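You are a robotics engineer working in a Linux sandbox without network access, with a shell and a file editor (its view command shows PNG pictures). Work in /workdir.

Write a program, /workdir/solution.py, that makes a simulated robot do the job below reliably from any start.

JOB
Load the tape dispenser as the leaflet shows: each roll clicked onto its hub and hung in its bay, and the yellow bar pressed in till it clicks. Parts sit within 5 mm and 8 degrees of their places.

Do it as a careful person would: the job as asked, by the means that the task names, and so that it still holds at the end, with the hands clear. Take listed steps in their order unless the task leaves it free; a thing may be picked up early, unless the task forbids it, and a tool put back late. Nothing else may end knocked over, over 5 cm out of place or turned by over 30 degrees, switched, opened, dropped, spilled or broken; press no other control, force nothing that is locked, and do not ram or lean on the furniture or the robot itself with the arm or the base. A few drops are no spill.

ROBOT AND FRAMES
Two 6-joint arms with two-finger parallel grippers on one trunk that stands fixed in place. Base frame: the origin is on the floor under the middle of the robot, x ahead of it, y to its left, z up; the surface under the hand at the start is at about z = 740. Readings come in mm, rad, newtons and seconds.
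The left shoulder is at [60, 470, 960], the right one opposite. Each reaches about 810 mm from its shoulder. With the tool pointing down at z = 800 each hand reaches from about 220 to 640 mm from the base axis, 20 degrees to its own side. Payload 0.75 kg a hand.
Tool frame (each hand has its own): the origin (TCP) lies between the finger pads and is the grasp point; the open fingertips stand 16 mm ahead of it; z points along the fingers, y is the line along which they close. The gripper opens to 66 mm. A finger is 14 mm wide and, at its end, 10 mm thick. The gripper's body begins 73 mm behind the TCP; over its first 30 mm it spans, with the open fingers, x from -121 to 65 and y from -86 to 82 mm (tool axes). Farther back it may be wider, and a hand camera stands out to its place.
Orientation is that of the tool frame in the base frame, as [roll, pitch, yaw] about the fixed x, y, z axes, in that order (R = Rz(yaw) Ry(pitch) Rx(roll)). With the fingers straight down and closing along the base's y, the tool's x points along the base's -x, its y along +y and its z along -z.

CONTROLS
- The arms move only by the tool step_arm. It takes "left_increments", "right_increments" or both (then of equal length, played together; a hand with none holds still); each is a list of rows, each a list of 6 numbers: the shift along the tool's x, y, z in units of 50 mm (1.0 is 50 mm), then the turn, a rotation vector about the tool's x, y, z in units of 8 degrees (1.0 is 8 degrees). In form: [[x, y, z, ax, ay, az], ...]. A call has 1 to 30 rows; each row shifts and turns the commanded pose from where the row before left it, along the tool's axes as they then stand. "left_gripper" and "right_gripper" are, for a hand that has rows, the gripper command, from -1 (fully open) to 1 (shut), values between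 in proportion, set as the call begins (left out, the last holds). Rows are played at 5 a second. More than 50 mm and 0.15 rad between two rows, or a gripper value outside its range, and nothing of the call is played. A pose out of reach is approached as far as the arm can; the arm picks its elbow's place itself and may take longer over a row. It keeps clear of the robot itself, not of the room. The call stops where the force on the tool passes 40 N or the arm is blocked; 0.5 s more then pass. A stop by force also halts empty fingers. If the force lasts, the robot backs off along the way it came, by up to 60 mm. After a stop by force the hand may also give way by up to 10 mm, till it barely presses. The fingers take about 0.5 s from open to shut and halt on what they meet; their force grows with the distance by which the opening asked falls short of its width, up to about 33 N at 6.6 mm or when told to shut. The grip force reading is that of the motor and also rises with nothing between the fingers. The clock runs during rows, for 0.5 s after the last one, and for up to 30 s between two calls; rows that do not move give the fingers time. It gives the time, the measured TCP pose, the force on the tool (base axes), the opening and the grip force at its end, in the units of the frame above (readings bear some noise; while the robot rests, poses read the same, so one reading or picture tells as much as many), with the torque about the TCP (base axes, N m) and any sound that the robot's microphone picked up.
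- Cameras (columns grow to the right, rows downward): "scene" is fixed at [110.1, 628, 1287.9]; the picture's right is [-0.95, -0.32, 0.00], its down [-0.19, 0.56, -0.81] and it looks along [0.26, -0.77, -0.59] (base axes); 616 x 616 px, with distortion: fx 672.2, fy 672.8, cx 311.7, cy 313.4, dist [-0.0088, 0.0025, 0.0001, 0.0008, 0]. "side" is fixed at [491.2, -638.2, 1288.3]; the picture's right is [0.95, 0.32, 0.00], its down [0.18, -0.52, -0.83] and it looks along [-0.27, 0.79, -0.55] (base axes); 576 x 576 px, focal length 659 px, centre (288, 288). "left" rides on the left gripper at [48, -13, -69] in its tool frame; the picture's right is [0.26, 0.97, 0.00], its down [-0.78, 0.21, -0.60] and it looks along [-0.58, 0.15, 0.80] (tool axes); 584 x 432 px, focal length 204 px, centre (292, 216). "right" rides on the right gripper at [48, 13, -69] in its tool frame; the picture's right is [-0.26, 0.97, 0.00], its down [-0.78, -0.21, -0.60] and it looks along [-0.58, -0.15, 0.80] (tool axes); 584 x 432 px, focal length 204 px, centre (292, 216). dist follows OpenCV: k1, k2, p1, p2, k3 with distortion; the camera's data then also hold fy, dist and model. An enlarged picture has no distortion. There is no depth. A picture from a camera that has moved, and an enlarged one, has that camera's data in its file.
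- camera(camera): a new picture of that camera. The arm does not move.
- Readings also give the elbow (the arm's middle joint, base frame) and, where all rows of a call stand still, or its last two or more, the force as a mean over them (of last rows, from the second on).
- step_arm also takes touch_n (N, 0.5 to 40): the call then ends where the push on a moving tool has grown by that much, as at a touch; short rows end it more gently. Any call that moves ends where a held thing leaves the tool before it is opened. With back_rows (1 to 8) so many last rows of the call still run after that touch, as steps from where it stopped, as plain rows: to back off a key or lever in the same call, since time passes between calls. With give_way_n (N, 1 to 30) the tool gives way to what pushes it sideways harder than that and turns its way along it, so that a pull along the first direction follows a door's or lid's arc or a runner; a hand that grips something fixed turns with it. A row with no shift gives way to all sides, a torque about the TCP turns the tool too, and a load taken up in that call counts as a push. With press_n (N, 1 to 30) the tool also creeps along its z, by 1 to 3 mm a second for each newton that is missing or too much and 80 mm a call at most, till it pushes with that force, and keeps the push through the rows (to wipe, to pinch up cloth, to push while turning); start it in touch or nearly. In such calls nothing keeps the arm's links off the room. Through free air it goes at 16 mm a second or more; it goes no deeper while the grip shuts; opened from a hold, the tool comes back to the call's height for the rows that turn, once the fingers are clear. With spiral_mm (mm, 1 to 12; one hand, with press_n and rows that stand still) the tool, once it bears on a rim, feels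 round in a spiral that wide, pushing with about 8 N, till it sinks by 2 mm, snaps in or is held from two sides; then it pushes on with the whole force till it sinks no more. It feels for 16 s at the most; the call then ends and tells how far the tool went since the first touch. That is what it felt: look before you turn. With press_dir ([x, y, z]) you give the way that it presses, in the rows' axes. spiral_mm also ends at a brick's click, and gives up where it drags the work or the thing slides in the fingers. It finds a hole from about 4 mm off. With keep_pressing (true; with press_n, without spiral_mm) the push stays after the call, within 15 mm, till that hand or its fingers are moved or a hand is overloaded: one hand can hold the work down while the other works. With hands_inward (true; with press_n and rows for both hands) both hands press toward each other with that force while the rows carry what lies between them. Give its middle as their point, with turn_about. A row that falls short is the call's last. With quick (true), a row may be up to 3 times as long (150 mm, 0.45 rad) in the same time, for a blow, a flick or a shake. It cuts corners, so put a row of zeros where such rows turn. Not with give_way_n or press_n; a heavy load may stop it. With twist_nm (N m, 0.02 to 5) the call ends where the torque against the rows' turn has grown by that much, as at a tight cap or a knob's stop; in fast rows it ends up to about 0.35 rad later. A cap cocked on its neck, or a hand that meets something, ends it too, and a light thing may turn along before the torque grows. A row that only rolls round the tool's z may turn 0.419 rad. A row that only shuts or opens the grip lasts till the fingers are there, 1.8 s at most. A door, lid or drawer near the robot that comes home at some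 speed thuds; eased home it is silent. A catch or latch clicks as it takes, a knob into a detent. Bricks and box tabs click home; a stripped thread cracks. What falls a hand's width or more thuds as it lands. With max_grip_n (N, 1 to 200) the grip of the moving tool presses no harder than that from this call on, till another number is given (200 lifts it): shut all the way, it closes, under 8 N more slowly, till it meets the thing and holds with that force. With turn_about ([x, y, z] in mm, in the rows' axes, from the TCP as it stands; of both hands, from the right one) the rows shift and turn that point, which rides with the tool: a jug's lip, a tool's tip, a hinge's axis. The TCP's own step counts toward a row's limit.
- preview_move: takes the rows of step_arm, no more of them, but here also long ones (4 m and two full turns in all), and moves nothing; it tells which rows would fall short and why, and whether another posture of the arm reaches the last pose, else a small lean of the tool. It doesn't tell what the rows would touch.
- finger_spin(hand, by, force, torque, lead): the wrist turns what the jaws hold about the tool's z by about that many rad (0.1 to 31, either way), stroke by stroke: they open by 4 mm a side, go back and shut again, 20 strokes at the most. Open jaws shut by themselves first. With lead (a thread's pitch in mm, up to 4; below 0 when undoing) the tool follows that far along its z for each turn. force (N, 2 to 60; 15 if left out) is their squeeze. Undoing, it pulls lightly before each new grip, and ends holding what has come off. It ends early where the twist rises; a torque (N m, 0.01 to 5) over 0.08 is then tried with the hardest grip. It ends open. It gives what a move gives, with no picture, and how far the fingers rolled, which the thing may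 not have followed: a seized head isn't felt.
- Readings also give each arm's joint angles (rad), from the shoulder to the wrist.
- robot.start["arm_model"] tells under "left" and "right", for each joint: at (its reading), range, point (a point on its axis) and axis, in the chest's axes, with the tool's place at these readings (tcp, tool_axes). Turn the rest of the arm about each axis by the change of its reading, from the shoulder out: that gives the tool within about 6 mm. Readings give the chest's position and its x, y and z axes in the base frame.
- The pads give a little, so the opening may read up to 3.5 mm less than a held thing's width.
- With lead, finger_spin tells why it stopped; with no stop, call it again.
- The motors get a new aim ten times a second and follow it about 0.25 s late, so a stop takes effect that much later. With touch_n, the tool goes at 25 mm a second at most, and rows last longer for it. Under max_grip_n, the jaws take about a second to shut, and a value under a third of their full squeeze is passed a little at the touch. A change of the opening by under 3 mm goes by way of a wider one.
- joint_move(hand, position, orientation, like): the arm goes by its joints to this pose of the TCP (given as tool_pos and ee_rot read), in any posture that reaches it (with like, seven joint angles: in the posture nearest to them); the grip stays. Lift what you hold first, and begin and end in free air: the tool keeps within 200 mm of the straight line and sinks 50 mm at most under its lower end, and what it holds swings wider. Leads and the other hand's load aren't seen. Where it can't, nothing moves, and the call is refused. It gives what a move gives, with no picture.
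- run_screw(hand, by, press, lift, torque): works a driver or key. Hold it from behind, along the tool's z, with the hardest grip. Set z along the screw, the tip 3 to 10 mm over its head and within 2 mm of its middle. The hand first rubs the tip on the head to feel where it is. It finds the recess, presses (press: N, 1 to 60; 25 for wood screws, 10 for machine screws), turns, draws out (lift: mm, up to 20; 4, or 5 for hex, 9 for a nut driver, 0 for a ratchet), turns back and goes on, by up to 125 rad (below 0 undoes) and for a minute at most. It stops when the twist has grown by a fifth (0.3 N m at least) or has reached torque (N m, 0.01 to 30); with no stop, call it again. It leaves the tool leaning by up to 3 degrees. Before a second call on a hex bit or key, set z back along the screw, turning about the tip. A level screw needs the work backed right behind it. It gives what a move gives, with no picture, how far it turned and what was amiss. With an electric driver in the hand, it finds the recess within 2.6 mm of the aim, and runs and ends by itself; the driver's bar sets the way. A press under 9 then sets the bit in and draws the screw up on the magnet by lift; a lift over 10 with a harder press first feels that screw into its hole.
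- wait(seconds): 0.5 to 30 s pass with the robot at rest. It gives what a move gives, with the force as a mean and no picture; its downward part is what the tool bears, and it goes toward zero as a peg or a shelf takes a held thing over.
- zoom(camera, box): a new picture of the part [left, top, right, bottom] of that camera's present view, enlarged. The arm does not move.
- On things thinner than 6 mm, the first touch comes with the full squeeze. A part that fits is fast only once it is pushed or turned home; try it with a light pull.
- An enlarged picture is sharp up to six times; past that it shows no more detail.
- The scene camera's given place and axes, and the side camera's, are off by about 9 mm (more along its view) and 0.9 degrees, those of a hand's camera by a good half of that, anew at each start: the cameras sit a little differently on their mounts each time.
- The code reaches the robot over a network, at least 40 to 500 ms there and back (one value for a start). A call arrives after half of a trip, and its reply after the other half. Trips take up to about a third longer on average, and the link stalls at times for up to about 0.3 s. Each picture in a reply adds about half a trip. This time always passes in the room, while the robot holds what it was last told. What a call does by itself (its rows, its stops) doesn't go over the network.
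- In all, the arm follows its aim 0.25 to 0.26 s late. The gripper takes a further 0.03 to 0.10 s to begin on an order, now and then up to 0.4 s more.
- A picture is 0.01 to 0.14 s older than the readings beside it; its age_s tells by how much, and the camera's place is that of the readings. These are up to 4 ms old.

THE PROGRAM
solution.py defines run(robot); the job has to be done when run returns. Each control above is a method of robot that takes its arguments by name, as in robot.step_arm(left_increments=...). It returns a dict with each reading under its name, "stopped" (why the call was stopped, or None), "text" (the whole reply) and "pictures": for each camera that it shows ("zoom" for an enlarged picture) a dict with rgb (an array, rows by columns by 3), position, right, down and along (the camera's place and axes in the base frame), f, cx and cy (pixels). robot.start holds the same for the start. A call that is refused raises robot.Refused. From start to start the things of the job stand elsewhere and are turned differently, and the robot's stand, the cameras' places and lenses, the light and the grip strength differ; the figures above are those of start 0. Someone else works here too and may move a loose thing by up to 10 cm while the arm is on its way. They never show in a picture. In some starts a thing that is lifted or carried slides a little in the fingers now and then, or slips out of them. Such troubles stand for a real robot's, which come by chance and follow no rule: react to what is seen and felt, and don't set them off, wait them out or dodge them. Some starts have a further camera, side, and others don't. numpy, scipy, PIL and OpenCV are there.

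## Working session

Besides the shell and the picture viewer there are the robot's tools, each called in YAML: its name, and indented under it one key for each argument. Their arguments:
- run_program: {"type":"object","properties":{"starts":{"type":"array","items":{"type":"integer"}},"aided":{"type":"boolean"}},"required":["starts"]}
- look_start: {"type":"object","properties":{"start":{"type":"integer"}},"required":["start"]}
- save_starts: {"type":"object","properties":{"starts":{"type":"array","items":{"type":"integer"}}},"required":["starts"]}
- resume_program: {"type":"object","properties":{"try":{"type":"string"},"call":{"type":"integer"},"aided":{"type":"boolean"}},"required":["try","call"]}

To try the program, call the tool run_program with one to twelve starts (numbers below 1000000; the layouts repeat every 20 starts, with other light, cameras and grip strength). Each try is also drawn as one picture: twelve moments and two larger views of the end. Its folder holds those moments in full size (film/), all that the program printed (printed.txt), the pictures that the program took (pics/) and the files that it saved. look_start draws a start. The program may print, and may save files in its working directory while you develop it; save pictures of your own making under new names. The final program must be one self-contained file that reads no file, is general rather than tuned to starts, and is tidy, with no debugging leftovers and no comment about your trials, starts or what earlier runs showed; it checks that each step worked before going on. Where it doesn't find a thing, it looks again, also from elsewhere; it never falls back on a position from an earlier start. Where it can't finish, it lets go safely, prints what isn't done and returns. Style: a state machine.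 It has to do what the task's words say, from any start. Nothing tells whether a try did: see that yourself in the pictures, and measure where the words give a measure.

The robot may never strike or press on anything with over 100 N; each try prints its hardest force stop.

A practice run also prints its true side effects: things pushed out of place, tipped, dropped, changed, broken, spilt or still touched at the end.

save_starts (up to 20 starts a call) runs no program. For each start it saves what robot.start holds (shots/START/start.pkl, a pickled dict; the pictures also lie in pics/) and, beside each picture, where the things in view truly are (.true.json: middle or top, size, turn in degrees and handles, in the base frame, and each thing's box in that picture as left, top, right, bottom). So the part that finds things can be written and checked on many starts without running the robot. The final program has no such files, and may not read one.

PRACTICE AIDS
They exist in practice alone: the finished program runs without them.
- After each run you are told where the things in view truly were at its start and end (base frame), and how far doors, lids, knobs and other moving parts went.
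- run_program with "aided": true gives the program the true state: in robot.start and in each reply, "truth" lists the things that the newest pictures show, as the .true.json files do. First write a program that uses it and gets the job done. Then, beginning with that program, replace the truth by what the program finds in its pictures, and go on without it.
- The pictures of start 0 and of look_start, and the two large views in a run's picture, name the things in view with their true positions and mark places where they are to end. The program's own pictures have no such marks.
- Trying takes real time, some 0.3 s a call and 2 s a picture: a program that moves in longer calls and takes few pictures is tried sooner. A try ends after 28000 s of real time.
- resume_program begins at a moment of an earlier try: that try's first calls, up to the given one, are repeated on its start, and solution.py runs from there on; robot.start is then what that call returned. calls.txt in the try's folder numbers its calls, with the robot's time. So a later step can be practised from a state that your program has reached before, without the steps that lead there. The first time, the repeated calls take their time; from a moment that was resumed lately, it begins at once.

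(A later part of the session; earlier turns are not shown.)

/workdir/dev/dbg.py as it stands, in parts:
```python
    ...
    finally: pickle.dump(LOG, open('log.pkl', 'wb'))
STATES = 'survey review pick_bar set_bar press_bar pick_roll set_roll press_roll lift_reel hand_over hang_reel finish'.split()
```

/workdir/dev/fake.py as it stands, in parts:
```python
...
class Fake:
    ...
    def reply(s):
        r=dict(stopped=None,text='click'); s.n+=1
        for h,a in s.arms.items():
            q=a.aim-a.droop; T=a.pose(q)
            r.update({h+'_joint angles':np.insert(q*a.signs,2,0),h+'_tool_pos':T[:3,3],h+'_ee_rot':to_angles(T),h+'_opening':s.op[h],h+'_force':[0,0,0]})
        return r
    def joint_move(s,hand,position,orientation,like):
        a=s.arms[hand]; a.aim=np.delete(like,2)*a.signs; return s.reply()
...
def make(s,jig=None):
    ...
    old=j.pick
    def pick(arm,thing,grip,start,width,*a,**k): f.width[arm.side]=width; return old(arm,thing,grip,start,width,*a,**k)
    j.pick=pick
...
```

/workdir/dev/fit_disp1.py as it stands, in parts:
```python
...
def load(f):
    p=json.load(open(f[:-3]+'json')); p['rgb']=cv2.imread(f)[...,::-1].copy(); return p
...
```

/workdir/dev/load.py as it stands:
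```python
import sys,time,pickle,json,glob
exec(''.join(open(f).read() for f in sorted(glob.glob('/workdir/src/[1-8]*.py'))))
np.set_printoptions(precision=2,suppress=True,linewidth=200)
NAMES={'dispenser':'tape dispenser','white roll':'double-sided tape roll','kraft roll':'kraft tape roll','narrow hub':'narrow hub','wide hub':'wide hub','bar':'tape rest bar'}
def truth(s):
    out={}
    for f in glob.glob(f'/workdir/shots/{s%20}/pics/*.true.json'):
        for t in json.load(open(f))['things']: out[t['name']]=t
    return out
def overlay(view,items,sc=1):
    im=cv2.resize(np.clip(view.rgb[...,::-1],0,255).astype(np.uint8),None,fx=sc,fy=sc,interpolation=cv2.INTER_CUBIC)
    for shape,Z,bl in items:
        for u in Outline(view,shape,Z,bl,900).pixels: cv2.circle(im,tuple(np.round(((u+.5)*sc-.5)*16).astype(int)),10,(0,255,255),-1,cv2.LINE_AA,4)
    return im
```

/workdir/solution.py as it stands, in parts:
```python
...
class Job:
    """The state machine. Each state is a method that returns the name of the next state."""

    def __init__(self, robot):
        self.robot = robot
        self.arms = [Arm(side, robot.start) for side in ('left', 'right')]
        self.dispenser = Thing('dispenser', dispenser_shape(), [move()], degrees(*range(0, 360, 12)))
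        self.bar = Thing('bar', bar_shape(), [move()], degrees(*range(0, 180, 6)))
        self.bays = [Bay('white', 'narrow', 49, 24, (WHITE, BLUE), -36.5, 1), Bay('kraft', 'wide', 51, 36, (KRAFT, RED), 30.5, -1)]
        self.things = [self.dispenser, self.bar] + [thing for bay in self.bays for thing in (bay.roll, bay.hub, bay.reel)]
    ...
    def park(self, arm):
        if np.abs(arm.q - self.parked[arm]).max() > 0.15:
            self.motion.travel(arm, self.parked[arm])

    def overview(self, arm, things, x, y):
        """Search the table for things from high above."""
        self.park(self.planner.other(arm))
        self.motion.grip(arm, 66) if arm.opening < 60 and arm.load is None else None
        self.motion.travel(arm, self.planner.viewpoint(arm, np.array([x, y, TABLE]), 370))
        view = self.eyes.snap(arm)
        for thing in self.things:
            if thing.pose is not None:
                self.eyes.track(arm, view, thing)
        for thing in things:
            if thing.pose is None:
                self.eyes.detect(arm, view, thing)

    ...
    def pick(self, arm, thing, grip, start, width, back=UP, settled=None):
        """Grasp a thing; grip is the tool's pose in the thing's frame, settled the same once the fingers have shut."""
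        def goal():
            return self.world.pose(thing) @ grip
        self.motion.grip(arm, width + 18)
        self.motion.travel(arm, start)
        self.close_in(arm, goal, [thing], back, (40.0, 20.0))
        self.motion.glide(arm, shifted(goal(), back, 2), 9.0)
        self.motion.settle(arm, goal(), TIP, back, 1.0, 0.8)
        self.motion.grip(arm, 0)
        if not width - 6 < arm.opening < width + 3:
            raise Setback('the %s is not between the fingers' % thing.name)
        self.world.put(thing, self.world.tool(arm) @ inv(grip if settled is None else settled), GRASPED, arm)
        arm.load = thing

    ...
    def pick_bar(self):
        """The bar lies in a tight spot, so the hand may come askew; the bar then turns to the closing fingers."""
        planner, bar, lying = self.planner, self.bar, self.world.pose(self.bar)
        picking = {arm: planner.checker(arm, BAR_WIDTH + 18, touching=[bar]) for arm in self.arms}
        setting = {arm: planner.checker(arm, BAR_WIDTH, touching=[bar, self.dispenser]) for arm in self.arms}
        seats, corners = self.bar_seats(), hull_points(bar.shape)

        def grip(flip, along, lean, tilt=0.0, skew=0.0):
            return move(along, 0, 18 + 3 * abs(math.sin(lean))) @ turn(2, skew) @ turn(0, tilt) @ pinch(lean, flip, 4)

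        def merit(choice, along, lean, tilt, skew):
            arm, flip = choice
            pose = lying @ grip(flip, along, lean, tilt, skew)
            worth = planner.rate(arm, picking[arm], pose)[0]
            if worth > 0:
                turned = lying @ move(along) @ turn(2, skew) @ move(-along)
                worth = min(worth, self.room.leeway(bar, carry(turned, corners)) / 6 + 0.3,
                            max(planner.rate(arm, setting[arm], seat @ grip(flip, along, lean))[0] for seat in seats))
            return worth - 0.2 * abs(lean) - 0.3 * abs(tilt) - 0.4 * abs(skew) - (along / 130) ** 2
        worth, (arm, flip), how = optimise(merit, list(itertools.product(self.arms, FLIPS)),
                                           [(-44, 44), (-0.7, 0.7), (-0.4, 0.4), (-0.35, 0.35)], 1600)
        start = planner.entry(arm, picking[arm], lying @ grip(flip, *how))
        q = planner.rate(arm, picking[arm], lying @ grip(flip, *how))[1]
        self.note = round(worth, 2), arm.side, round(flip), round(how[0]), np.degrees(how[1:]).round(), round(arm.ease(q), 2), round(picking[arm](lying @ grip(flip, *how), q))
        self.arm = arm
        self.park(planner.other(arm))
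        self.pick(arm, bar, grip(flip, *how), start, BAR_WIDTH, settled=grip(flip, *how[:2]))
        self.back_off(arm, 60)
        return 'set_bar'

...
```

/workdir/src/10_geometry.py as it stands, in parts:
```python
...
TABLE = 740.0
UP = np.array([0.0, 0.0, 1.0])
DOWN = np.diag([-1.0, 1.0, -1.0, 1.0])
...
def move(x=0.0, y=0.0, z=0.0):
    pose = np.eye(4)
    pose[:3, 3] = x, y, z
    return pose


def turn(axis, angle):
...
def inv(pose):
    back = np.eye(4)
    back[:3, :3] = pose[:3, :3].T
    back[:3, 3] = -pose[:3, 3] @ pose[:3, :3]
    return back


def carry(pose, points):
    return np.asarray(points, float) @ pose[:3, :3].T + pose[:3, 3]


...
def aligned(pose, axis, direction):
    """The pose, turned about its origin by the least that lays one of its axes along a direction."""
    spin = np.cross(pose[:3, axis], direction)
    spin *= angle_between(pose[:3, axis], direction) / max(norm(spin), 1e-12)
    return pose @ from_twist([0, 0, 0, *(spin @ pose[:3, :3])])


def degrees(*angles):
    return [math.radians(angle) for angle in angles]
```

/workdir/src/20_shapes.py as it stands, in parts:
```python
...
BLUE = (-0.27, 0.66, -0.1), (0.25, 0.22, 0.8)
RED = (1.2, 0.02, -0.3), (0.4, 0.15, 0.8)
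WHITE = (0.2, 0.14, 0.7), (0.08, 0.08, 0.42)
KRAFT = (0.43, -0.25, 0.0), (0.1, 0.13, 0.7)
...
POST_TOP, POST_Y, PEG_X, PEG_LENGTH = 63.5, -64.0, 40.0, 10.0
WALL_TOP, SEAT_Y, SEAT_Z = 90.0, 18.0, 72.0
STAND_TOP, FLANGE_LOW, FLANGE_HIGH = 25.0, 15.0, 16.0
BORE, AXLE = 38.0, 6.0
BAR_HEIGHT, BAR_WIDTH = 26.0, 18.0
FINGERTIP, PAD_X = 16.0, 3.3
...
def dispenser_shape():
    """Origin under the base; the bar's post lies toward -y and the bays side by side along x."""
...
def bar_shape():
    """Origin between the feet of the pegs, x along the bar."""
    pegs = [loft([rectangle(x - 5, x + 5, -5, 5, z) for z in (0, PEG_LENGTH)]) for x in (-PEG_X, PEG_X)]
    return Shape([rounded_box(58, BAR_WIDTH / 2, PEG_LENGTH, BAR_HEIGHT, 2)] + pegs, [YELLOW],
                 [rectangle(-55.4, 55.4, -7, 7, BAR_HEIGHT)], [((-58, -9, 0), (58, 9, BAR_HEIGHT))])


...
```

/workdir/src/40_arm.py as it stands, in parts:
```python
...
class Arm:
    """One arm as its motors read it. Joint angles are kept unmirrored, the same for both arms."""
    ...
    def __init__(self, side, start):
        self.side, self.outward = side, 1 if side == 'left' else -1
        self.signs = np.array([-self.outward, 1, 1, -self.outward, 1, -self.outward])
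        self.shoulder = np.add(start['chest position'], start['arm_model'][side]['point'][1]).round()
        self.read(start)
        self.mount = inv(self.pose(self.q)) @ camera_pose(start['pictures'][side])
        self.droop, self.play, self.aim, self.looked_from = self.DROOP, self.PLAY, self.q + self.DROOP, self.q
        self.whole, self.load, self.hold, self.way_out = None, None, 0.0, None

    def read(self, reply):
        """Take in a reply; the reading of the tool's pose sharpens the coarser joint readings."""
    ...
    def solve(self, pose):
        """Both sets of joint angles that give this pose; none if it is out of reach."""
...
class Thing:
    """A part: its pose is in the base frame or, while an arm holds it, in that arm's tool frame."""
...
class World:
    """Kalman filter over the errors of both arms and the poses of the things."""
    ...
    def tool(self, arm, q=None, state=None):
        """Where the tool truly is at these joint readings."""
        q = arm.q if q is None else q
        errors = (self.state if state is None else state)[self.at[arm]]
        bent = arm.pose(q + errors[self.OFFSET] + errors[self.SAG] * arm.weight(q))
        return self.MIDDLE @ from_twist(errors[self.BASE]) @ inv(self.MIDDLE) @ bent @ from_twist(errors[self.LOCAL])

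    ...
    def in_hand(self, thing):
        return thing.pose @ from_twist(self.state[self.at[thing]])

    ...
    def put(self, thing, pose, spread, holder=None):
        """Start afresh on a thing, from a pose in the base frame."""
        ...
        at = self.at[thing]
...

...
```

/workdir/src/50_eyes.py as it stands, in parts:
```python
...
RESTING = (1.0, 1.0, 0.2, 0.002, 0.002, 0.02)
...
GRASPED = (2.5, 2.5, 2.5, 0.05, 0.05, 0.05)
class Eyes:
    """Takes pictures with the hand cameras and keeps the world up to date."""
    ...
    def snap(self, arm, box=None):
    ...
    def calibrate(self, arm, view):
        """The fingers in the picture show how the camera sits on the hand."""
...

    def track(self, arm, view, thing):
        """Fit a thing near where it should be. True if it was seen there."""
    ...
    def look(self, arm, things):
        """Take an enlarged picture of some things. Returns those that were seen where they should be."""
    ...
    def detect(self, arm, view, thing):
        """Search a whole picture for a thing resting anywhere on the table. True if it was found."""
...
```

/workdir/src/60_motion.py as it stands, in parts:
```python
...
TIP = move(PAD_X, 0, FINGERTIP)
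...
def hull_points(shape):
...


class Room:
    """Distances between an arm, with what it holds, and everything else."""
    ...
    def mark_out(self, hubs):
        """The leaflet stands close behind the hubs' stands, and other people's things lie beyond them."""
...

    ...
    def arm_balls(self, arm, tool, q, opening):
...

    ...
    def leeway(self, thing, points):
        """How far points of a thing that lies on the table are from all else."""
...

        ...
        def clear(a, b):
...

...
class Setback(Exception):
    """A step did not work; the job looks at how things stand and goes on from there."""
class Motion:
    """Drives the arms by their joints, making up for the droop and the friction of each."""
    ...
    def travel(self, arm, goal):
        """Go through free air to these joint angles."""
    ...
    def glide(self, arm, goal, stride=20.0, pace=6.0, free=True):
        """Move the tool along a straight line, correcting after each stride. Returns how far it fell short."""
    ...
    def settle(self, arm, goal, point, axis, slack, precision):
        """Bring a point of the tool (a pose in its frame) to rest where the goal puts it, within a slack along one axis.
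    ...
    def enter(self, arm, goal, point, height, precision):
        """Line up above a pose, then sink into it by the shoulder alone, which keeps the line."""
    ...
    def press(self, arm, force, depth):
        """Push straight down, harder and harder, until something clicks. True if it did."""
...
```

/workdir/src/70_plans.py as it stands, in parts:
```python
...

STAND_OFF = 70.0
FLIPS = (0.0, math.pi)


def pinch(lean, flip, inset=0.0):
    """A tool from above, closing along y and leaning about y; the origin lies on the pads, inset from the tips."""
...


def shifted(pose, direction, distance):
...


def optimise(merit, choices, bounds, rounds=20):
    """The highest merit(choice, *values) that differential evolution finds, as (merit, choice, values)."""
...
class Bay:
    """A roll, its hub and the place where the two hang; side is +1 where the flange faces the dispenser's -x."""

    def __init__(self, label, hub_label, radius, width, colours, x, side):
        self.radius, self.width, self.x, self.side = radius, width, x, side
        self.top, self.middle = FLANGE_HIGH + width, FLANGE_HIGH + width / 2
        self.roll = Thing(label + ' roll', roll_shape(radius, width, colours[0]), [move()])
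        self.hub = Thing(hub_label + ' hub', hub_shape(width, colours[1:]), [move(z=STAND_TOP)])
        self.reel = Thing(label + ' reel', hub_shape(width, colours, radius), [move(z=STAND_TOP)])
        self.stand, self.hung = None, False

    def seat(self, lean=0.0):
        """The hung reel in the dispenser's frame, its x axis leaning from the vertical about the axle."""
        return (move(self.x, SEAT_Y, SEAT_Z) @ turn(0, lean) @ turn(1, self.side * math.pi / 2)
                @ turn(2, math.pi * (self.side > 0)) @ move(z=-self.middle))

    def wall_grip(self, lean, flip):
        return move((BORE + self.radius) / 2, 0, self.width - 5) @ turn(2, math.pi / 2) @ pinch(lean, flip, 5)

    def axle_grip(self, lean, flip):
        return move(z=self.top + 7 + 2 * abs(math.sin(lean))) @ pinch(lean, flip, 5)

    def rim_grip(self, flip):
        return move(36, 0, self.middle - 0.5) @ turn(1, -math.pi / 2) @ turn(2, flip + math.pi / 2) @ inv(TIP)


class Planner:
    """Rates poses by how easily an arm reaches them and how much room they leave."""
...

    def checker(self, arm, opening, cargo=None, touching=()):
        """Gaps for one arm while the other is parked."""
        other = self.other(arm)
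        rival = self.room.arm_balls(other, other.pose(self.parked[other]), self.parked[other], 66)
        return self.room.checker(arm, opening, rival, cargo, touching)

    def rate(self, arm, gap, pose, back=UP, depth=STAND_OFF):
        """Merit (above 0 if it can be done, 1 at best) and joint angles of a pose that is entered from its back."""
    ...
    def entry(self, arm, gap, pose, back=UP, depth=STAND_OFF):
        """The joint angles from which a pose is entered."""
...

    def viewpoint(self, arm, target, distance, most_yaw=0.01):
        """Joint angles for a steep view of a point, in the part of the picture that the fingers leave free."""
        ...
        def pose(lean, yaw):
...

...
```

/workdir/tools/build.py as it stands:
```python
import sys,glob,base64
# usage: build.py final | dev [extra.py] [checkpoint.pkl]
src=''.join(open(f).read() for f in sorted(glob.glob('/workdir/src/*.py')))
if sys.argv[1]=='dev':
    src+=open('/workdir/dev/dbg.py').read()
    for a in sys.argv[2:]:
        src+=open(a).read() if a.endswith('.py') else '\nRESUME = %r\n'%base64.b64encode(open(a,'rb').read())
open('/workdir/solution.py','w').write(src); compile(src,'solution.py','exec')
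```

```bash
cd /workdir; cat > src/80_job.py <<'E'


# ---------------------------------------------------------------- the job

class Job:
    """The state machine. Each state is a method that returns the name of the next state."""

    def __init__(self, robot):
        self.robot = robot
        self.arms = [Arm(side, robot.start) for side in ('left', 'right')]
        self.dispenser = Thing('dispenser', dispenser_shape(), [move()], degrees(*range(0, 360, 12)))
        self.bar = Thing('bar', bar_shape(), [move()], degrees(*range(0, 180, 6)))
        self.bays = [Bay('white', 'narrow', 49, 24, (WHITE, BLUE), -36.5, 1), Bay('kraft', 'wide', 51, 36, (KRAFT, RED), 30.5, -1)]
        self.things = [self.dispenser, self.bar] + [thing for bay in self.bays for thing in (bay.roll, bay.hub, bay.reel)]
        fingers = Thing('fingers', None, [], FLIPS)
        self.world = World(self.arms, self.things + [fingers])
        self.eyes = Eyes(robot, self.world, self.arms, self.things, fingers)
        self.room = Room(self.world, self.arms, self.things)
        self.motion = Motion(robot, self.world, self.room, self.arms)
        self.parked = {arm: arm.solve(move(340, 400 * arm.outward, 1080) @ DOWN)[0] for arm in self.arms}
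        self.planner = Planner(self.world, self.room, self.arms, self.parked)
        self.bar_home, self.bay, self.state = False, None, 'survey'

    def run(self):
        while self.state:
            self.state = getattr(self, self.state)()

    # ------------------------------------------------------------ small steps

    def park(self, arm):
        if np.abs(arm.q - self.parked[arm]).max() > 0.15:
            self.motion.travel(arm, self.parked[arm])

    def overview(self, arm, things, x, y):
        """Search the table for things from high above."""
        self.park(self.planner.other(arm))
        self.motion.travel(arm, self.planner.viewpoint(arm, np.array([x, y, TABLE]), 370))
        view = self.eyes.snap(arm)
        for thing in self.things:
            if thing.pose is not None:
                self.eyes.track(arm, view, thing)
        for thing in things:
            if thing.pose is None:
                self.eyes.detect(arm, view, thing)

    def see(self, arm, *things):
        seen = self.eyes.look(arm, things)
        for thing in things:
            if thing not in seen:
                raise Setback('the %s is not where it was' % thing.name)

    def approach(self, arm, gap, goal, things, stops, back=UP, depth=STAND_OFF):
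        """Come at goal() from its back, looking at the things from the stand-off and from each stop."""
        self.motion.travel(arm, self.planner.entry(arm, gap, goal(), back, depth))
        arm.way_out = back, self.world.tool(arm)[:3, 3] @ back
        self.see(arm, *things)
        for distance in stops:
            self.motion.glide(arm, shifted(goal(), back, distance))
            self.see(arm, *things)

    def leave(self, arm):
        """Back out to the stand-off."""
        if arm.way_out:
            (back, level), tool = arm.way_out, self.world.tool(arm)
            self.motion.glide(arm, shifted(tool, back, level - tool[:3, 3] @ back), 20.0, 8.0)
            arm.way_out = None

    def pick(self, arm, gap, thing, grip, width, settled, back=UP):
        """Grasp a thing; grip is the tool's pose in the thing's frame, settled the same once the fingers have shut."""
        def goal():
            return self.world.pose(thing) @ grip
        self.motion.grip(arm, width + SPARE)
        self.approach(arm, gap, goal, [thing], (26,), back)
        self.motion.glide(arm, shifted(goal(), back, 1), 13.0)
        self.motion.settle(arm, goal(), TIP, back, 1.6, 1.3)
        self.motion.grip(arm, 0)
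        if not width - 5 < arm.opening < width + 4:
            self.motion.grip(arm, width + SPARE)
            raise Setback('the %s is not between the fingers' % thing.name)
        self.world.put(thing, self.world.tool(arm) @ inv(settled), GRASPED, arm)
        arm.load, arm.hold = thing, arm.opening

    def insert(self, arm, goal, mouth, depth, precision):
        """Lower the load to a goal through a narrow mouth (a point), which it enters that far above the goal."""
        entered = shifted(goal, UP, depth - 3)
        self.motion.enter(arm, entered, inv(entered) @ move(*mouth), 6.5, precision)
        if self.motion.glide(arm, goal, 5.0, 3.0, free=False) > 4:
            raise Setback('the %s has caught on an edge' % arm.load.name)

    def release(self, arm, spread=GRASPED):
        thing, arm.load = arm.load, None
        if thing.holder is arm:
            self.world.put(thing, self.world.pose(thing), spread)
        self.motion.grip(arm, arm.opening + 13)

    def best_of(self, poses, arm, gap, depth=STAND_OFF):
        return max(range(len(poses)), key=lambda k: self.planner.rate(arm, gap, poses[k], UP, depth)[0])

    # ------------------------------------------------------------ states

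    def survey(self):
        loose = [self.dispenser] + [bay.roll for bay in self.bays] + [bay.hub for bay in self.bays] + [self.bar]
        for arm in self.arms:
            self.eyes.calibrate(arm, self.eyes.view(arm, self.robot.start['pictures'][arm.side]))
        for arm in self.arms[::-1]:
            y = self.world.pose(self.dispenser)[1, 3] if self.dispenser.pose is not None else 60
            self.overview(arm, loose, 440, y + 60 * arm.outward)
        self.room.mark_out([bay.hub for bay in self.bays])
        return 'review'

    def review(self):
        if not self.bar_home:
            return 'set_bar' if self.bar.holder else 'pick_bar'
        self.bay = next((bay for bay in self.bays if not bay.hung), None)
        return 'pick_roll' if self.bay else 'finish'

    def bar_seats(self):
        return [self.world.pose(self.dispenser) @ move(0, POST_Y, POST_TOP - PEG_LENGTH) @ turn(2, flip) for flip in FLIPS]

    def pick_bar(self):
        """The bar lies in a tight spot, so the hand may come askew; the bar then turns to the closing fingers."""
        planner, bar, lying = self.planner, self.bar, self.world.pose(self.bar)
        picking = {arm: planner.checker(arm, BAR_WIDTH + SPARE, touching=[bar]) for arm in self.arms}
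        setting = {arm: planner.checker(arm, BAR_WIDTH, touching=[bar, self.dispenser]) for arm in self.arms}
        seats, corners = self.bar_seats(), hull_points(bar.shape)

        def grip(flip, along, lean, tilt=0.0, skew=0.0):
            return move(along, 0, 18 + 3 * abs(math.sin(lean))) @ turn(2, skew) @ turn(0, tilt) @ pinch(lean, flip, 4)

        def merit(choice, along, lean, tilt, skew):
            arm, flip = choice
            worth = planner.rate(arm, picking[arm], lying @ grip(flip, along, lean, tilt, skew))[0]
            if worth > 0:
                turned = lying @ move(along) @ turn(2, skew) @ move(-along)
                worth = min(worth, self.room.leeway(bar, carry(turned, corners)) / 6 + 0.3,
                            max(planner.rate(arm, setting[arm], seat @ grip(flip, along, lean))[0] for seat in seats))
            return worth - 0.2 * abs(lean) - 0.3 * abs(tilt) - 0.4 * abs(skew) - (along / 130) ** 2
        _, (arm, flip), how = optimise(merit, list(itertools.product(self.arms, FLIPS)),
                                       [(-44, 44), (-0.7, 0.7), (-0.4, 0.4), (-0.35, 0.35)])
        self.park(planner.other(arm))
        self.pick(arm, picking[arm], bar, grip(flip, *how), BAR_WIDTH, grip(flip, *how[:2]))
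        self.leave(arm)
        return 'set_bar'

    def set_bar(self):
        bar, arm = self.bar, self.bar.holder
        self.see(arm, bar)
        gap = self.planner.checker(arm, BAR_WIDTH, touching=[self.dispenser])
        way = self.best_of([seat @ inv(self.world.in_hand(bar)) for seat in self.bar_seats()], arm, gap)

        def goal():
            return self.bar_seats()[way] @ inv(self.world.in_hand(bar))
        self.approach(arm, gap, goal, [self.dispenser, bar], (35, 17))
        clicks = self.motion.clicks
        self.insert(arm, shifted(goal(), UP, 1), carry(self.world.pose(self.dispenser), (0, POST_Y, POST_TOP)), PEG_LENGTH - 1, 0.6)
        self.bar_home = self.motion.clicks > clicks or self.motion.press(arm, 24, 8)
        self.release(arm)
        self.leave(arm)
        self.see(arm, self.dispenser, bar)
        return 'review'

    def pick_roll(self):
        planner, bay, roll = self.planner, self.bay, self.bay.roll
        wall, lying, hub = bay.radius - BORE, self.world.pose(roll), self.world.pose(bay.hub)
        picking = {arm: planner.checker(arm, wall + SPARE, touching=[roll]) for arm in self.arms}
        setting = {arm: planner.checker(arm, wall + 13, touching=[roll, bay.hub]) for arm in self.arms}

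        def merit(choice, lean, here, there):
            arm, flip = choice
            grip = bay.wall_grip(lean, flip)
            return min(planner.rate(arm, picking[arm], lying @ turn(2, here) @ grip)[0],
                       planner.rate(arm, setting[arm], hub @ move(z=FLANGE_HIGH + 12) @ turn(2, there) @ grip)[0]) - 0.3 * abs(lean)
        _, (arm, flip), (lean, here, _) = optimise(merit, list(itertools.product(self.arms, FLIPS)), [(-0.8, 0.8), AROUND, AROUND])
        self.park(planner.other(arm))
        self.pick(arm, picking[arm], roll, turn(2, here) @ bay.wall_grip(lean, flip), wall, bay.wall_grip(lean, flip))
        self.leave(arm)
        return 'set_roll'

    def set_roll(self):
        """Lower the roll over the hub until the inner finger is nearly on the drum, and let it slide on."""
        bay, roll, arm = self.bay, self.bay.roll, self.bay.roll.holder
        self.see(arm, roll)
        gap = self.planner.checker(arm, arm.opening + 13, touching=[bay.hub])

        def goal(around):
            grip = inv(self.world.in_hand(roll))
            lowest = carry(grip, [(-2, 0, FINGERTIP), (8.5, 0, FINGERTIP)])[:, 2].min()
            return self.world.pose(bay.hub) @ move(z=bay.top + 3 - lowest) @ turn(2, around) @ grip
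        there = optimise(lambda _, around: self.planner.rate(arm, gap, goal(around))[0], [arm], [AROUND], 6)[2][0]
        self.approach(arm, gap, lambda: goal(there), [bay.hub, roll], (38,))
        depth = bay.top - (inv(self.world.pose(bay.hub)) @ goal(there) @ self.world.in_hand(roll))[2, 3]
        self.motion.glide(arm, shifted(goal(there), UP, depth + 4))
        bay.clicks = self.motion.clicks
        self.insert(arm, goal(there), carry(self.world.pose(bay.hub), (0, 0, bay.top)), depth, 1.2)
        self.release(arm)
        self.world.put(roll, self.world.pose(bay.hub) @ move(z=FLANGE_HIGH + 4), (1, 1, 5, 0.03, 0.03, 0.03))
        self.leave(arm)
        self.see(arm, roll)
        return 'press_roll'

    def press_roll(self):
        """Both fingertips press on the roll, as near to the hub's axis as the opening allows."""
        planner, bay, roll = self.planner, self.bay, self.bay.roll
        gaps = {arm: planner.checker(arm, WIDE_OPEN, touching=[roll, bay.hub]) for arm in self.arms}

        def goal(flip, lean, around):
            return aligned(self.world.pose(roll), 2, UP) @ turn(2, around) @ bay.thumbs(lean, flip)

        def merit(choice, lean, around):
            arm, flip = choice
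            return planner.rate(arm, gaps[arm], goal(flip, lean, around))[0] - 0.3 * abs(lean) - 0.1 * planner.is_parked(arm)
        _, (arm, flip), how = optimise(merit, list(itertools.product(self.arms, FLIPS)), [(-0.8, 0.8), AROUND], 14)
        self.park(planner.other(arm))
        self.motion.grip(arm, WIDE_OPEN)
        self.approach(arm, gaps[arm], lambda: goal(flip, *how), [roll], (20,))
        self.motion.glide(arm, shifted(goal(flip, *how), UP, 5))
        self.motion.settle(arm, shifted(goal(flip, *how), UP, 4), TIP, UP, 2.0, 1.0)
        self.motion.glide(arm, shifted(goal(flip, *how), UP, -1), 5.0, 3.0, free=False)
        clicked = self.motion.clicks > bay.clicks or self.motion.press(arm, 30, 15)
        self.leave(arm)
        self.see(arm, roll)
        self.world.put(bay.reel, self.world.pose(bay.hub), RESTING)
        bay.roll.pose = bay.hub.pose = None
        return 'lift_reel'

    def hanging(self, arm):
        """How well an arm could hang the reel, and with which flip of its grip."""
        bay, dispenser = self.bay, self.world.pose(self.dispenser)
        gap = self.planner.checker(arm, bay.width + 13, touching=[self.dispenser, bay.reel])

        def merit(flip, lean):
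            return self.planner.rate(arm, gap, dispenser @ bay.seat(lean) @ bay.rim_grip(flip), UP, OVER_BAY)[0] - 0.25 * abs(lean)
        return optimise(merit, FLIPS, [(-0.95, 0.95)], 6)[:2]

    def lift_reel(self):
        planner, bay, reel = self.planner, self.bay, self.bay.reel
        gaps = {arm: planner.checker(arm, 2 * AXLE + SPARE, touching=[reel]) for arm in self.arms}
        hanging, standing = {arm: self.hanging(arm)[0] for arm in self.arms}, self.world.pose(reel)

        def merit(choice, lean, around):
            arm, flip = choice
            lifting = planner.rate(arm, gaps[arm], standing @ turn(2, around) @ bay.axle_grip(lean, flip))[0] - 0.3 * abs(lean)
            return max(min(lifting, hanging[planner.other(arm)]), min(lifting, hanging[arm]) * 0.4) + 0.1 * lifting
        _, (arm, flip), (lean, around) = optimise(merit, list(itertools.product(self.arms, FLIPS[:1])), [(-0.8, 0.8), AROUND], 14)
        self.park(planner.other(arm))
        self.pick(arm, gaps[arm], reel, turn(2, around) @ bay.axle_grip(lean, flip), 2 * AXLE, bay.axle_grip(lean, flip))
        self.leave(arm)
        return 'hand_over'

    def hand_over(self):
        """The other hand takes the reel by its rim, the only grip with which it fits into its bay."""
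        planner, bay, reel, giver = self.planner, self.bay, self.bay.reel, self.bay.reel.holder
        taker = planner.other(giver)
        self.see(giver, reel)
        worth, flip = self.hanging(taker)
        hangs = worth > 0.4 * self.hanging(giver)[0] or giver.hold > 3 * AXLE
        held = inv(self.world.in_hand(reel))
        giving = planner.checker(giver, giver.opening, carry(inv(held), hull_points(reel.shape)), [reel])
        taking = planner.checker(taker, bay.width + 1 + SPARE, touching=[reel])

        def poses(flip, x, y, z, heading, rise, roll, around):
            offered = move(x, y, z) @ turn(2, heading * taker.outward) @ turn(1, -rise) @ turn(0, roll)
            return offered @ turn(2, -around) @ held, offered @ bay.rim_grip(flip), offered[2, 2]

        def merit(flip, *how):
            give, take, upright = poses(flip, *how)
            worth, q = planner.rate(giver, giving, give, -give[:3, 2], 50)
            balls = self.room.arm_balls(giver, give, giver.q if q is None else q, giver.opening)
            other = planner.rate(taker, lambda *at: taking(*at, balls), take, -take[:3, 2])[0]
            return min(worth, other) + 0.1 * (worth + other) + (0.3 * upright if giver.hold < 3 * AXLE else 0) - how[2] / 2000
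        _, flip, how = optimise(merit, [flip] if hangs else FLIPS,
                                [(280, 500), (-250, 250), (900, 1080), (1.2, 3.0), (0, 1.0), AROUND, AROUND], 28)
        give, take, _ = poses(flip, *how)
        self.park(taker)
        self.motion.travel(giver, planner.entry(giver, giving, give, UP, 0))
        self.see(giver, reel)
        balls = self.room.arm_balls(giver, self.world.tool(giver), giver.q, giver.opening)
        self.pick(taker, lambda *at: taking(*at, balls), reel, turn(2, how[-1]) @ bay.rim_grip(flip), bay.width + 1,
                  bay.rim_grip(flip), -take[:3, 2])
        taker.way_out, giver.way_out = None, (-give[:3, 2], 50 - self.world.tool(giver)[:3, 3] @ give[:3, 2])
        self.release(giver)
        self.leave(giver)
        return 'hang_reel' if hangs else 'hand_over'

    def hang_reel(self):
        planner, bay, reel, arm = self.planner, self.bay, self.bay.reel, self.bay.reel.holder
        self.park(planner.other(arm))
        self.see(arm, reel)
        gap = planner.checker(arm, bay.width + 13, touching=[self.dispenser])

        def goal(lean):
            return self.world.pose(self.dispenser) @ move(0.5 * bay.side) @ bay.seat(lean) @ inv(self.world.in_hand(reel))

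        def merit(_, lean):
            return planner.rate(arm, gap, goal(lean), UP, OVER_BAY)[0] - 0.25 * abs(lean)
        lean, depth = optimise(merit, [arm], [(-0.95, 0.95)], 6)[2][0], WALL_TOP - SEAT_Z + bay.radius - 2
        self.approach(arm, gap, lambda: goal(lean), [self.dispenser, reel], (depth + 8,), UP, OVER_BAY)
        self.insert(arm, goal(lean), carry(self.world.pose(self.dispenser), (bay.x, SEAT_Y, WALL_TOP)), depth, 0.8)
        self.release(arm)
        self.leave(arm)
        self.see(arm, self.dispenser, reel)
        bay.hung = True
        return 'review'

    def finish(self):
        for arm in self.arms:
            self.park(arm)
E
python - <<'E'
def sub(f,a,b,n=1):
    s=open(f).read(); assert a in s,(f,a); open(f,'w').write(s.replace(a,b,n))
f='/workdir/src/70_plans.py'
sub(f,"STAND_OFF = 70.0\nFLIPS = (0.0, math.pi)\n","STAND_OFF, OVER_BAY = 70.0, 100.0\nSPARE, WIDE_OPEN = 18.0, 66.0\nFLIPS, AROUND = (0.0, math.pi), (-4.0, 4.0)\n")
sub(f,"""    def axle_grip(""","""    def thumbs(self, lean, flip):
        \"\"\"The wide open fingers with their tips on the roll's upper face.\"\"\"
        return move(26 + 3 * math.tanh(9 * lean), 0, self.width + 5 * abs(math.sin(lean))) @ pinch(lean, flip)

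    def axle_grip(""")
sub(f,"""    def checker(self, arm, opening, cargo=None""","""    def is_parked(self, arm):
        return np.abs(arm.q - self.parked[arm]).max() < 0.15

    def checker(self, arm, opening, cargo=None""")
sub(f,"self.stand, self.hung = None, False","self.clicks, self.hung = 0, False")
sub('/workdir/src/80_job.py',"        if np.abs(arm.q - self.parked[arm]).max() > 0.15:\n","        if not self.planner.is_parked(arm):\n")
E
python - <<'E'
import numpy as np, math
exec(open('/workdir/dev/load.py').read())
b=Bay('white','narrow',49,24,(WHITE,BLUE),-36.5,1)
for lean in(-.6,0,.6):
  for flip in FLIPS: print(lean,round(flip),carry(b.thumbs(lean,flip),[(-1.8,33,16),(8.3,33,16)]).tolist().__repr__() if 0 else carry(b.thumbs(lean,flip),[(-1.8,33,16),(8.3,33,16)]).ravel())
E
```

```text
-0.6 0 [27.21 33.   29.7  18.87 33.   24.  ]
-0.6 3 [ 18.79 -33.    23.94  27.13 -33.    29.65]
0 0 [31.1 33.  24.  21.  33.  24. ]
0 3 [ 20.9 -33.   24.   31.  -33.   24. ]
0.6 0 [33.21 33.   23.94 24.87 33.   29.65]
0.6 3 [ 24.79 -33.    29.7   33.13 -33.    24.  ]
```

```bash
cd /workdir; sed -i 's/26 + 3 \* math.tanh/26 - 4 * math.tanh/' src/70_plans.py
python - <<'E'
def sub(f,a,b,n=1):
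    s=open(f).read(); assert a in s,(f,a); open(f,'w').write(s.replace(a,b,n))
f='/workdir/dev/fake.py'
sub(f,"r=dict(stopped=None,text='click')","r=dict(stopped=None,text='',heard='snap')")
sub(f,"    def joint_move(","    def wait(s,seconds): return s.reply()\n    def joint_move(")
sub(f,"    def pick(arm,thing,grip,start,width,*a,**k): f.width[arm.side]=width; return old(arm,thing,grip,start,width,*a,**k)","    def pick(arm,gap,thing,grip,width,*a,**k): f.width[arm.side]=width; return old(arm,gap,thing,grip,width,*a,**k)")
E
cat > dev/plan_all.py <<'E'
exec(open('/workdir/dev/fake.py').read())
_opt=optimise; NOTE=[]
def optimise(*a,**k):
    r=_opt(*a,**k); c=r[1]; c=c if isinstance(c,tuple) else (c,)
    NOTE.append('%.2f %s %s'%(r[0],''.join(getattr(x,'side',None)[0] if hasattr(x,'side') else str(round(x)) for x in c),np.round(r[2],2).tolist())); return r
V='-v' in sys.argv
for s in map(int,[a for a in sys.argv[1:] if a[0]!='-']):
    j=make(s); t=time.time(); j.state='review'; line=[]
    try:
        while j.state:
            NOTE.clear(); st=j.state; j.state=getattr(j,st)()
            if NOTE:
                if V: print('  ',st,NOTE[-1],round(time.time()-t))
                line.append(st[:6]+' '+' '.join(NOTE[-1].split()[:2]))
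        r='ok'
    except Setback as e: r='FAIL %s %s %s'%(st,e,NOTE[-1:])
    print(s,r,'|'.join(line),round(time.time()-t),j.robot.n,flush=True)
E
python dev/plan_all.py -v 0 6
```

```text
   pick_bar 0.65 l3 [-32.99, -0.23, 0.08, -0.0] 9
   pick_roll 1.00 l0 [-0.0, -1.12, -0.74] 15
   set_roll 1.00 l [-0.75] 15
   press_roll 1.00 l3 [0.0, -2.24] 17
   lift_reel 0.92 l0 [-0.0, 0.89] 19
   hand_over 1.01 0 [463.01, 184.23, 900.12, 2.12, 0.01, -0.06, 4.0] 27
   hang_reel 0.82 r [0.51] 28
   pick_roll 1.00 r0 [-0.0, 0.55, 0.61] 33
   set_roll 1.00 r [0.61] 33
   press_roll 1.00 r3 [-0.0, -0.87] 35
   lift_reel 0.93 r0 [-0.0, -4.0] 37
   hand_over 1.02 0 [318.08, -79.95, 900.04, 2.02, 0.01, -0.07, 0.97] 46
   hang_reel 0.83 l [0.48] 46
0 ok pick_b 0.65 l3|pick_r 1.00 l0|set_ro 1.00 l|press_ 1.00 l3|lift_r 0.92 l0|hand_o 1.01 0|hang_r 0.82 r|pick_r 1.00 r0|set_ro 1.00 r|press_ 1.00 r3|lift_r 0.93 r0|hand_o 1.02 0|hang_r 0.83 l 46 230
   pick_bar 0.04 r0 [36.94, 0.31, 0.23, 0.07] 3
   pick_roll 0.90 l0 [-0.26, -1.02, -1.21] 7
   set_roll 0.98 l [-1.3] 7
   press_roll 0.93 l3 [0.24, -2.2] 8
   lift_reel 0.87 l0 [-0.35, 0.93] 10
   hand_over 1.02 0 [380.89, 113.38, 900.0, 2.07, 0.02, -0.08, -1.38] 18
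   hang_reel 0.78 r [0.67] 18
   pick_roll 0.99 r0 [-0.0, -2.12, -0.27] 23
   set_roll 0.99 r [-0.27] 23
   press_roll 0.99 r3 [0.03, -0.99] 25
   lift_reel 0.45 r0 [-0.15, 2.08] 27
   hand_over 1.02 0 [293.75, -205.57, 900.0, 1.91, 0.02, -0.09, 0.77] 36
   hand_over 0.69 3 [461.25, -62.87, 926.1, 1.87, 0.0, -4.0, -1.64] 43
   hang_reel 0.88 r [0.34] 44
6 ok pick_b 0.04 r0|pick_r 0.90 l0|set_ro 0.98 l|press_ 0.93 l3|lift_r 0.87 l0|hand_o 1.02 0|hang_r 0.78 r|pick_r 0.99 r0|set_ro 0.99 r|press_ 0.99 r3|lift_r 0.45 r0|hand_o 1.02 0|hand_o 0.69 3|hang_r 0.88 r 44 252
```

```bash
cd /workdir; python tools/build.py dev
```

```text
(no output)
```

run_program:
  starts: [0]
  aided: true

```text
start 0: the program ran to its end; ended at 106 s after 48 calls; force stops 0; side effects: tape bar is still touched; picture: runs/013_start0/film.png
truly, at the start (base frame, mm): tape dispenser middle [373.0, 8.0, 785.0], turned -85.0 degrees; narrow hub middle [465.0, 150.0, 793.0], turned -90.0 degrees; wide hub middle [465.0, -130.0, 799.0], turned -90.0 degrees; double-sided tape roll middle [328.0, 180.0, 752.0], turned -80.0 degrees; kraft tape roll middle [331.0, -156.0, 758.0], turned -79.0 degrees; tape rest bar middle [500.0, 13.0, 753.0], turned -89.0 degrees; kraft snack box right lid corner flap middle [386.0, -322.0, 743.0], turned to -0.0 degrees (shut 90.0, open 0.0); kraft snack box lid lip middle [295.0, -322.0, 744.0], turned to 12.0 degrees (shut 90.0, open 0.0); leaflet middle [621.0, 10.0, 873.0], turned -90.0 degrees; kraft snack box right lid tongue middle [387.0, -358.0, 744.0], turned to -0.0 degrees (shut 36.0, open 0.0); strawberry drink middle [312.0, 279.0, 782.0], turned -20.0 degrees; mango drink middle [382.0, 279.0, 782.0], turned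 -20.0 degrees; kraft snack box right lid skirt middle [385.0, -395.0, 743.0], turned to 12.0 degrees (shut 90.0, open 0.0); kraft snack box left lid corner flap middle [204.0, -322.0, 743.0], turned to -0.0 degrees (shut 90.0, open 0.0); kraft snack box lid middle [295.0, -395.0, 740.0], turned to -0.0 degrees (shut 90.0, open 0.0); kraft snack box left lid tongue middle [203.0, -358.0, 744.0], turned to -0.0 degrees (shut 36.0, open 0.0)
truly, at the end (base frame, mm): tape dispenser middle [373.0, 8.0, 785.0], turned -85.0 degrees; narrow hub middle [465.0, 150.0, 793.0], turned -90.0 degrees; wide hub middle [465.0, -130.0, 799.0], turned -90.0 degrees; double-sided tape roll middle [328.0, 180.0, 752.0], turned -80.0 degrees; kraft tape roll middle [331.0, -156.0, 758.0], turned -79.0 degrees; tape rest bar middle [311.0, -2.0, 818.0], turned -85.0 degrees; strawberry drink middle [312.0, 279.0, 782.0], turned -20.0 degrees; mango drink middle [382.0, 279.0, 782.0], turned -20.0 degrees; leaflet middle [621.0, 10.0, 873.0], turned -90.0 degrees; mango drink middle [312.0, 347.0, 782.0], turned -90.0 degrees; strawberry drink middle [382.0, 347.0, 782.0], turned -55.0 degrees; kraft snack box right lid skirt middle [385.0, -395.0, 743.0], turned to 12.0 degrees (shut 90.0, open 0.0); mango drink middle [452.0, 347.0, 782.0], turned 15.0 degrees; kraft snack box lid middle [295.0, -395.0, 740.0], turned to -0.0 degrees (shut 90.0, open 0.0); kraft snack box right lid tongue middle [387.0, -358.0, 744.0], turned to -0.0 degrees (shut 36.0, open 0.0); kraft snack box lid lip middle [295.0, -322.0, 744.0], turned to 12.0 degrees (shut 90.0, open 0.0)
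truly, parts that move: kraft snack box right lid corner flap turns from 90 (shut) to 0 (open) degrees: -0 at the start, -0 to -0 on the way, -0 at the end; kraft snack box lid lip turns from 90 (shut) to 0 (open) degrees: 12 at the start, 12 to 12 on the way, 12 at the end; kraft snack box right lid tongue turns from 36 (shut) to 0 (open) degrees: -0 at the start, -0 to -0 on the way, -0 at the end; kraft snack box right lid skirt turns from 90 (shut) to 0 (open) degrees: 12 at the start, 12 to 12 on the way, 12 at the end; kraft snack box left lid corner flap turns from 90 (shut) to 0 (open) degrees: -0 at the start, -0 to -0 on the way, -0 at the end; kraft snack box lid turns from 90 (shut) to 0 (open) degrees: -0 at the start, -0 to -0 on the way, -0 at the end; kraft snack box left lid tongue turns from 36 (shut) to 0 (open) degrees: -0 at the start, -0 to -0 on the way, -0 at the end; kraft snack box back wall turns from 90 (shut) to 0 (open) degrees: -0 at the start, -0 to -0 on the way, -0 at the end
48 SETBACK set_bar the bar has caught on an edge
48 Traceback (most recent call last):
  File "solution.py", line 1534, in run
    patch(job); job.run()
                ~~~~~~~^^
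  File "solution.py", line 1147, in run
    self.state = getattr(self, self.state)()
                 ~~~~~~~~~~~~~~~~~~~~~~~~~^^
  File "solution.py", line 1458, in <lambda>
    setattr(cls, name, lambda self, *a, **k: f(old, self, *a, **k))
                                             ~^^^^^^^^^^^^^^^^^^^^
  File "solution.py", line 1521, in _
    try: return old(s)
                ~~~^^^
  File "solution.py", line 1276, in set_bar
    self.insert(arm, shifted(goal(), UP, 1), carry(self.world.pose(self.dispenser), (0, POST_Y, POST_TOP)), PEG_LENGTH - 1, 0.6)
    ~~~~~~~~~~~^^^^^^^^^^^^^^^^^^^^^^^^^^^^^^^^^^^^^^^^^^^^^^^^^^^^^^^^^^^^^^^^^^^^^^^^^^^^^^^^^^^^^^^^^^^^^^^^^^^^^^^^^^^^^^^^^
  File "solution.py", line 1209, in insert
    raise Setback('the %s has caught on an edge' % arm.load.name)
<run_path>.Setback: the bar has caught on an edge
```

```bash
cd /workdir; sed -n '/STATE pick_bar/,$p' runs/013_start0/log.txt | grep -v "  is \(white\|kraft\|narrow\|wide\)" | cut -c1-200 | head -80; ls runs/013_start0/ov
```

```text
10 STATE pick_bar
11    grip l 36.0 -> 36.0
13    travel l 2 calls [-0.71, 0.88, 0.93, -0.16, 1.13, -2.21] miss [ 1.9  2.8  1.1 -2.1  0.1  4.3] tool [495.5  50.  837.5]
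14   track l bar True e0.84 c0.38 sh1.00 su4 [ 0.7 -3.  -3.7 -0.4 -0.1 -0.1] sd [0.1 0.4 0.2 1.  0.8 0.1]
15     nudge l [  0.3  20.1  13.4  -1.3 -34.8   6.6] miss [ 0.3 -0.4  3.7  0.1 -4.  -2.3] [ 0.1  0.3 -0.8] F [ 0.8 -1.   1.8]
16     nudge l [ -0.   22.5   6.   -1.5 -29.    8.7] miss [ 0.3 -2.2  1.2 -2.6  1.3 -1.2] [-0.4 -0.1  0.9] F [ 1.6 -1.5  2.6]
17     nudge l [  0.   26.2   4.8   1.1 -32.7   7.3] miss [-0.1  3.5 -1.9  3.8  1.3  0.9] [ 0.1  0.6 -1.7] F [-2.5  0.8  2. ]
18   track l bar True e0.87 c0.58 sh0.86 su7 [-0.7 -0.6  0.1 -1.1 -0.6  0. ] sd [0.1 0.1 0.3 0.2 0.4 0. ]
19     nudge l [ -2.9  18.4   3.7   3.7 -25.2  -1.5] miss [ 3.2  2.2 -2.7 -3.4  5.2  1.6] [ 0.5  1.3 -0.6] F [-2.4  1.8  1.4]
20     nudge l [ -6.1  17.2   4.4   7.3 -29.4  -3.5] miss [ 0.8 -0.8  2.  -0.8 -1.4 -2.3] [ 0.2  0.4 -0. ] F [ 0.  -0.1  2.3]
20    settle l 0 calls [ 0.2  0.4  1.  -0.   0.   0.2] droop [ -1.  -21.6  -5.5   1.7  -6.1  -0.8] play [4.6 9.5 6.1 2.2 1.6 4.3]
21    grip l 0 -> 16.9
22     nudge l [ -0.3 -29.   -2.3   4.   30.7  -7.1] miss [ 0.2 13.7 -1.   4.7  3.5  2.5] [-1.6  2.5 -8.2] F [ 0.5 -0.7 -4. ]
23     nudge l [ -0.5 -40.5  -5.7  -0.8  29.3  -9.8] miss [ 0.   3.7  3.8 -3.9 -3.2 -1. ] [-1.2  0.2 -3.2] F [ 2.6 -2.  -2.7]
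24     nudge l [ -0.3 -28.  -15.    7.6  38.3  -6.4] miss [ 0.3  3.6 -4.3  5.2  3.6 -1.8] [ 0.6  0.8 -1. ] F [-1.5  1.  -3.9]
25     nudge l [ -0.6 -25.5 -11.7  -1.6  33.6  -5.7] miss [-0.2  3.9  1.2  2.6 -1.7 -2.3] [-0.1  0.6 -2.8] F [-0.1  0.2 -3.3]
25   cpu 12 
25   is dispenser None [370.    6.8 785. ] [ -0.1  -0.  -86.3] truth ([373.0, 8.0, 785.0], -85.0, 0)
25   is bar left [497.6   9.9 818.2] [-3.8 -0.1 90.4] truth ([501.0, 14.0, 818.0], -88.0, 6)
25 STATE set_bar
26   track l bar True e0.86 c0.43 sh0.57 su1 [ 0.4 -0.3 -1.2 -1.6  0.2 -0. ] sd [0.7 0.1 0.2 0.2 0.5 0.1]
29    travel l 3 calls [-0.99, 0.43, 1.56, -0.15, 0.95, -2.55] miss [-3.5 -9.9  0.8 -0.9 -4.3 -0.6] tool [303.4  38.4 899.1]
30   track l dispenser True e0.79 c0.84 sh0.70 su4 [-2.2 -2.8 -2.  -0.8  0.1  0.2] sd [0.1 0.1 0.1 0.1 0.1 0.1]
30   track l bar True e0.87 c0.41 sh0.57 su0 [-0.3  0.  -0.1  0.1 -0.2 -0. ] sd [0.4 0.1 0.2 0.2 0.5 0.1]
31     nudge l [  3.3  19.1  17.6  -9.6 -28.9  10.8] miss [-0.7 -9.2  1.9  0.7 -6.   3.9] [ 0.6 -1.1  4.2] F [ 0.2 -1.8  2. ]
32     nudge l [  4.   29.6  13.7 -10.7 -22.2   7.5] miss [ 0.5 -4.6  0.7 -0.3 -2.  -0.7] [ 0.5 -0.4  2.1] F [ 0.2 -1.4  2.1]
33     nudge l [  2.9  26.4  12.9 -10.3 -25.4  12.6] miss [ 0.  -3.8  3.  -1.1  0.7 -2. ] [-0.6  0.5  1. ] F [-0.2  0.1  1.6]
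34   track l dispenser True e0.80 c0.78 sh0.59 su1 [ 0.6 -0.1  1.2  0.  -0.1 -0. ] sd [0.1 0.1 0.1 0.1 0.  0. ]
34   track l bar True e0.87 c0.45 sh0.57 su0 [ 0.   0.  -0.1  0.1  0.1  0. ] sd [0.4 0.1 0.2 0.2 0.5 0.1]
35     nudge l [ -0.7  33.6  11.8  -6.7 -45.9  14.3] miss [ 1.3  1.5 -4.8 -4.6  3.   3.2] [ 0.5 -0.9  0.7] F [ 0.9 -0.8  2.1]
36   track l dispenser True e0.79 c0.79 sh0.55 su1 [-0.4 -0.  -0.1 -0.   0.1  0. ] sd [0.1 0.1 0.1 0.1 0.1 0.1]
36   track l bar True e0.86 c0.39 sh0.57 su0 [-0.1 -0.   0.2  0.2 -0.1  0. ] sd [0.8 0.1 0.3 0.2 0.6 0.1]
37     nudge l [ -1.6   0.   16.6   0.2 -31.    2.6] miss [ 1.3  0.6 -2.4  3.3  3.8  0.5] [0.9 0.5 0.2] F [ 2.  -4.  -0.8]
38     nudge l [-1.2  0.   4.1 -3.  -7.5  0.2] miss [ 0.4 -0.   1.8  5.2 -2.4 -3.5] [ 0.7  0.7 -0.5] F [ 3.4 -3.2  0.7]
39     nudge l [-2.   0.  -0.7  0.   0.   0. ] miss [ 1.5  0.   0.6  0.  -2.2 -1.7] [ 0.8  0.2 -0.1] F [-1.7  2.3 -1.4]
40     nudge l [-1.9  0.   0.6  0.   0.   0. ] miss [ 0.5 -0.6  5.5 -0.2 -7.  -0.2] [ 0.1  0.6 -1. ] F [ 3.4 -4.7 -0.5]
41     nudge l [ 0.9  0.  -4.9 -4.7  7.2  4.5] miss [-0.7 -0.1  1.8 -3.7  2.6  4.8] [-1.4  0.4 -0.5] F [-2.2  2.9 -1.8]
42     nudge l [ 1.7  0.  -2.8  0.   0.   0. ] miss [-1.2  0.1  2.  -0.6 -5.5 -0.5] [-0.3 -0.6 -0.4] F [-2.2  2.5 -1.6]
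43     nudge l [1.  0.  0.9 0.  0.  0. ] miss [-0.2 -0.6 -1.   2.5 -0.9 -1.6] [ 0.5 -0.3  0.6] F [ 2.3 -3.3 -0.9]
44     nudge l [-0.3  0.   1.4  0.   0.   0. ] miss [ 0.  -0.3 -0.9  3.9 -0.3 -5.5] [0.7 0.  0.3] F [ 0.9 -1.4  0.2]
45     nudge l [-0.2  0.  -0.6 -2.5  2.8  2.9] miss [ 0.   0.7 -0.5  2.3  0.  -3.9] [ 0.3  0.1 -0.3] F [-1.9  3.1 -1.4]
45    settle l 9 calls [ 0.5  0.2  0.1 -0.2 -0.3  0.3] droop [ -0.6 -21.2  -8.7  -0.8  -5.1  -1.9] play [ 4.9 12.6  6.1  1.9  1.2  3.4]
46     nudge l [ 0.  12.5  0.   0.   0.   0. ] miss [-0.  -3.3 -0.2 -0.2 -7.2 -2.3] [ 1.2 -1.5  2. ] F [-0.8  0.1  1.6]
47     nudge l [ 0.6  9.  -1.7 -3.3  2.1  6.6] miss [ 0.2 -7.   0.2 -7.5 -8.6  6.2] [ 0.9 -2.6  3.9] F [-1.9  3.2  5. ]
48     nudge l [ 0.4 16.  -2.2  4.3 10.8  0.3] miss [ -1.  -13.4  -2.7  -0.7  -6.8  -4.1] [ 1.9 -3.6  7.7] F [-5.2  7.2  8.9]
48 SETBACK set_bar the bar has caught on an edge
48   cpu 7 
48   is dispenser None [370.1   7.9 785. ] [ -0.1  -0.  -86.5] truth ([373.0, 8.0, 785.0], -85.0, 0)
48   is bar left [308.6   0.1 816.1] [-0.4  1.1 93.8] truth ([311.0, -2.0, 818.0], -85.0, 2)
48 Traceback (most recent call last):
  File "solution.py", line 1534, in run
    patch(job); job.run()
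                ~~~~~~~^^
  File "solution.py", line 1147, in run
    self.state = getattr(self, self.state)()
                 ~~~~~~~~~~~~~~~~~~~~~~~~~^^
  File "solution.py", line 1458, in <lambda>
    setattr(cls, name, lambda self, *a, **k: f(old, self, *a, **k))
                                             ~^^^^^^^^^^^^^^^^^^^^
  File "solution.py", line 1521, in _
    try: return old(s)
                ~~~^^^
  File "solution.py", line 1276, in set_bar
    self.insert(arm, shifted(goal(), UP, 1), carry(self.world.pose(self.dispenser), (0, POST_Y, POST_TOP)), PEG_LENGTH - 1, 0.6)
    ~~~~~~~~~~~^^^^^^^^^^^^^^^^^^^^^^^^^^^^^^^^^^^^^^^^^^^^^^^^^^^^^^^^^^^^^^^^^^^^^^^^^^^^^^^^^^^^^^^^^^^^^^^^^^^^^^^^^^^^^^^^^
  File "solution.py", line 1209, in insert
    raise Setback('the %s has caught on an edge' % arm.load.name)
<run_path>.Setback: the bar has caught on an edge

005.jpg
010.jpg
014.jpg
018.jpg
026.jpg
030.jpg
034.jpg
036.jpg
```

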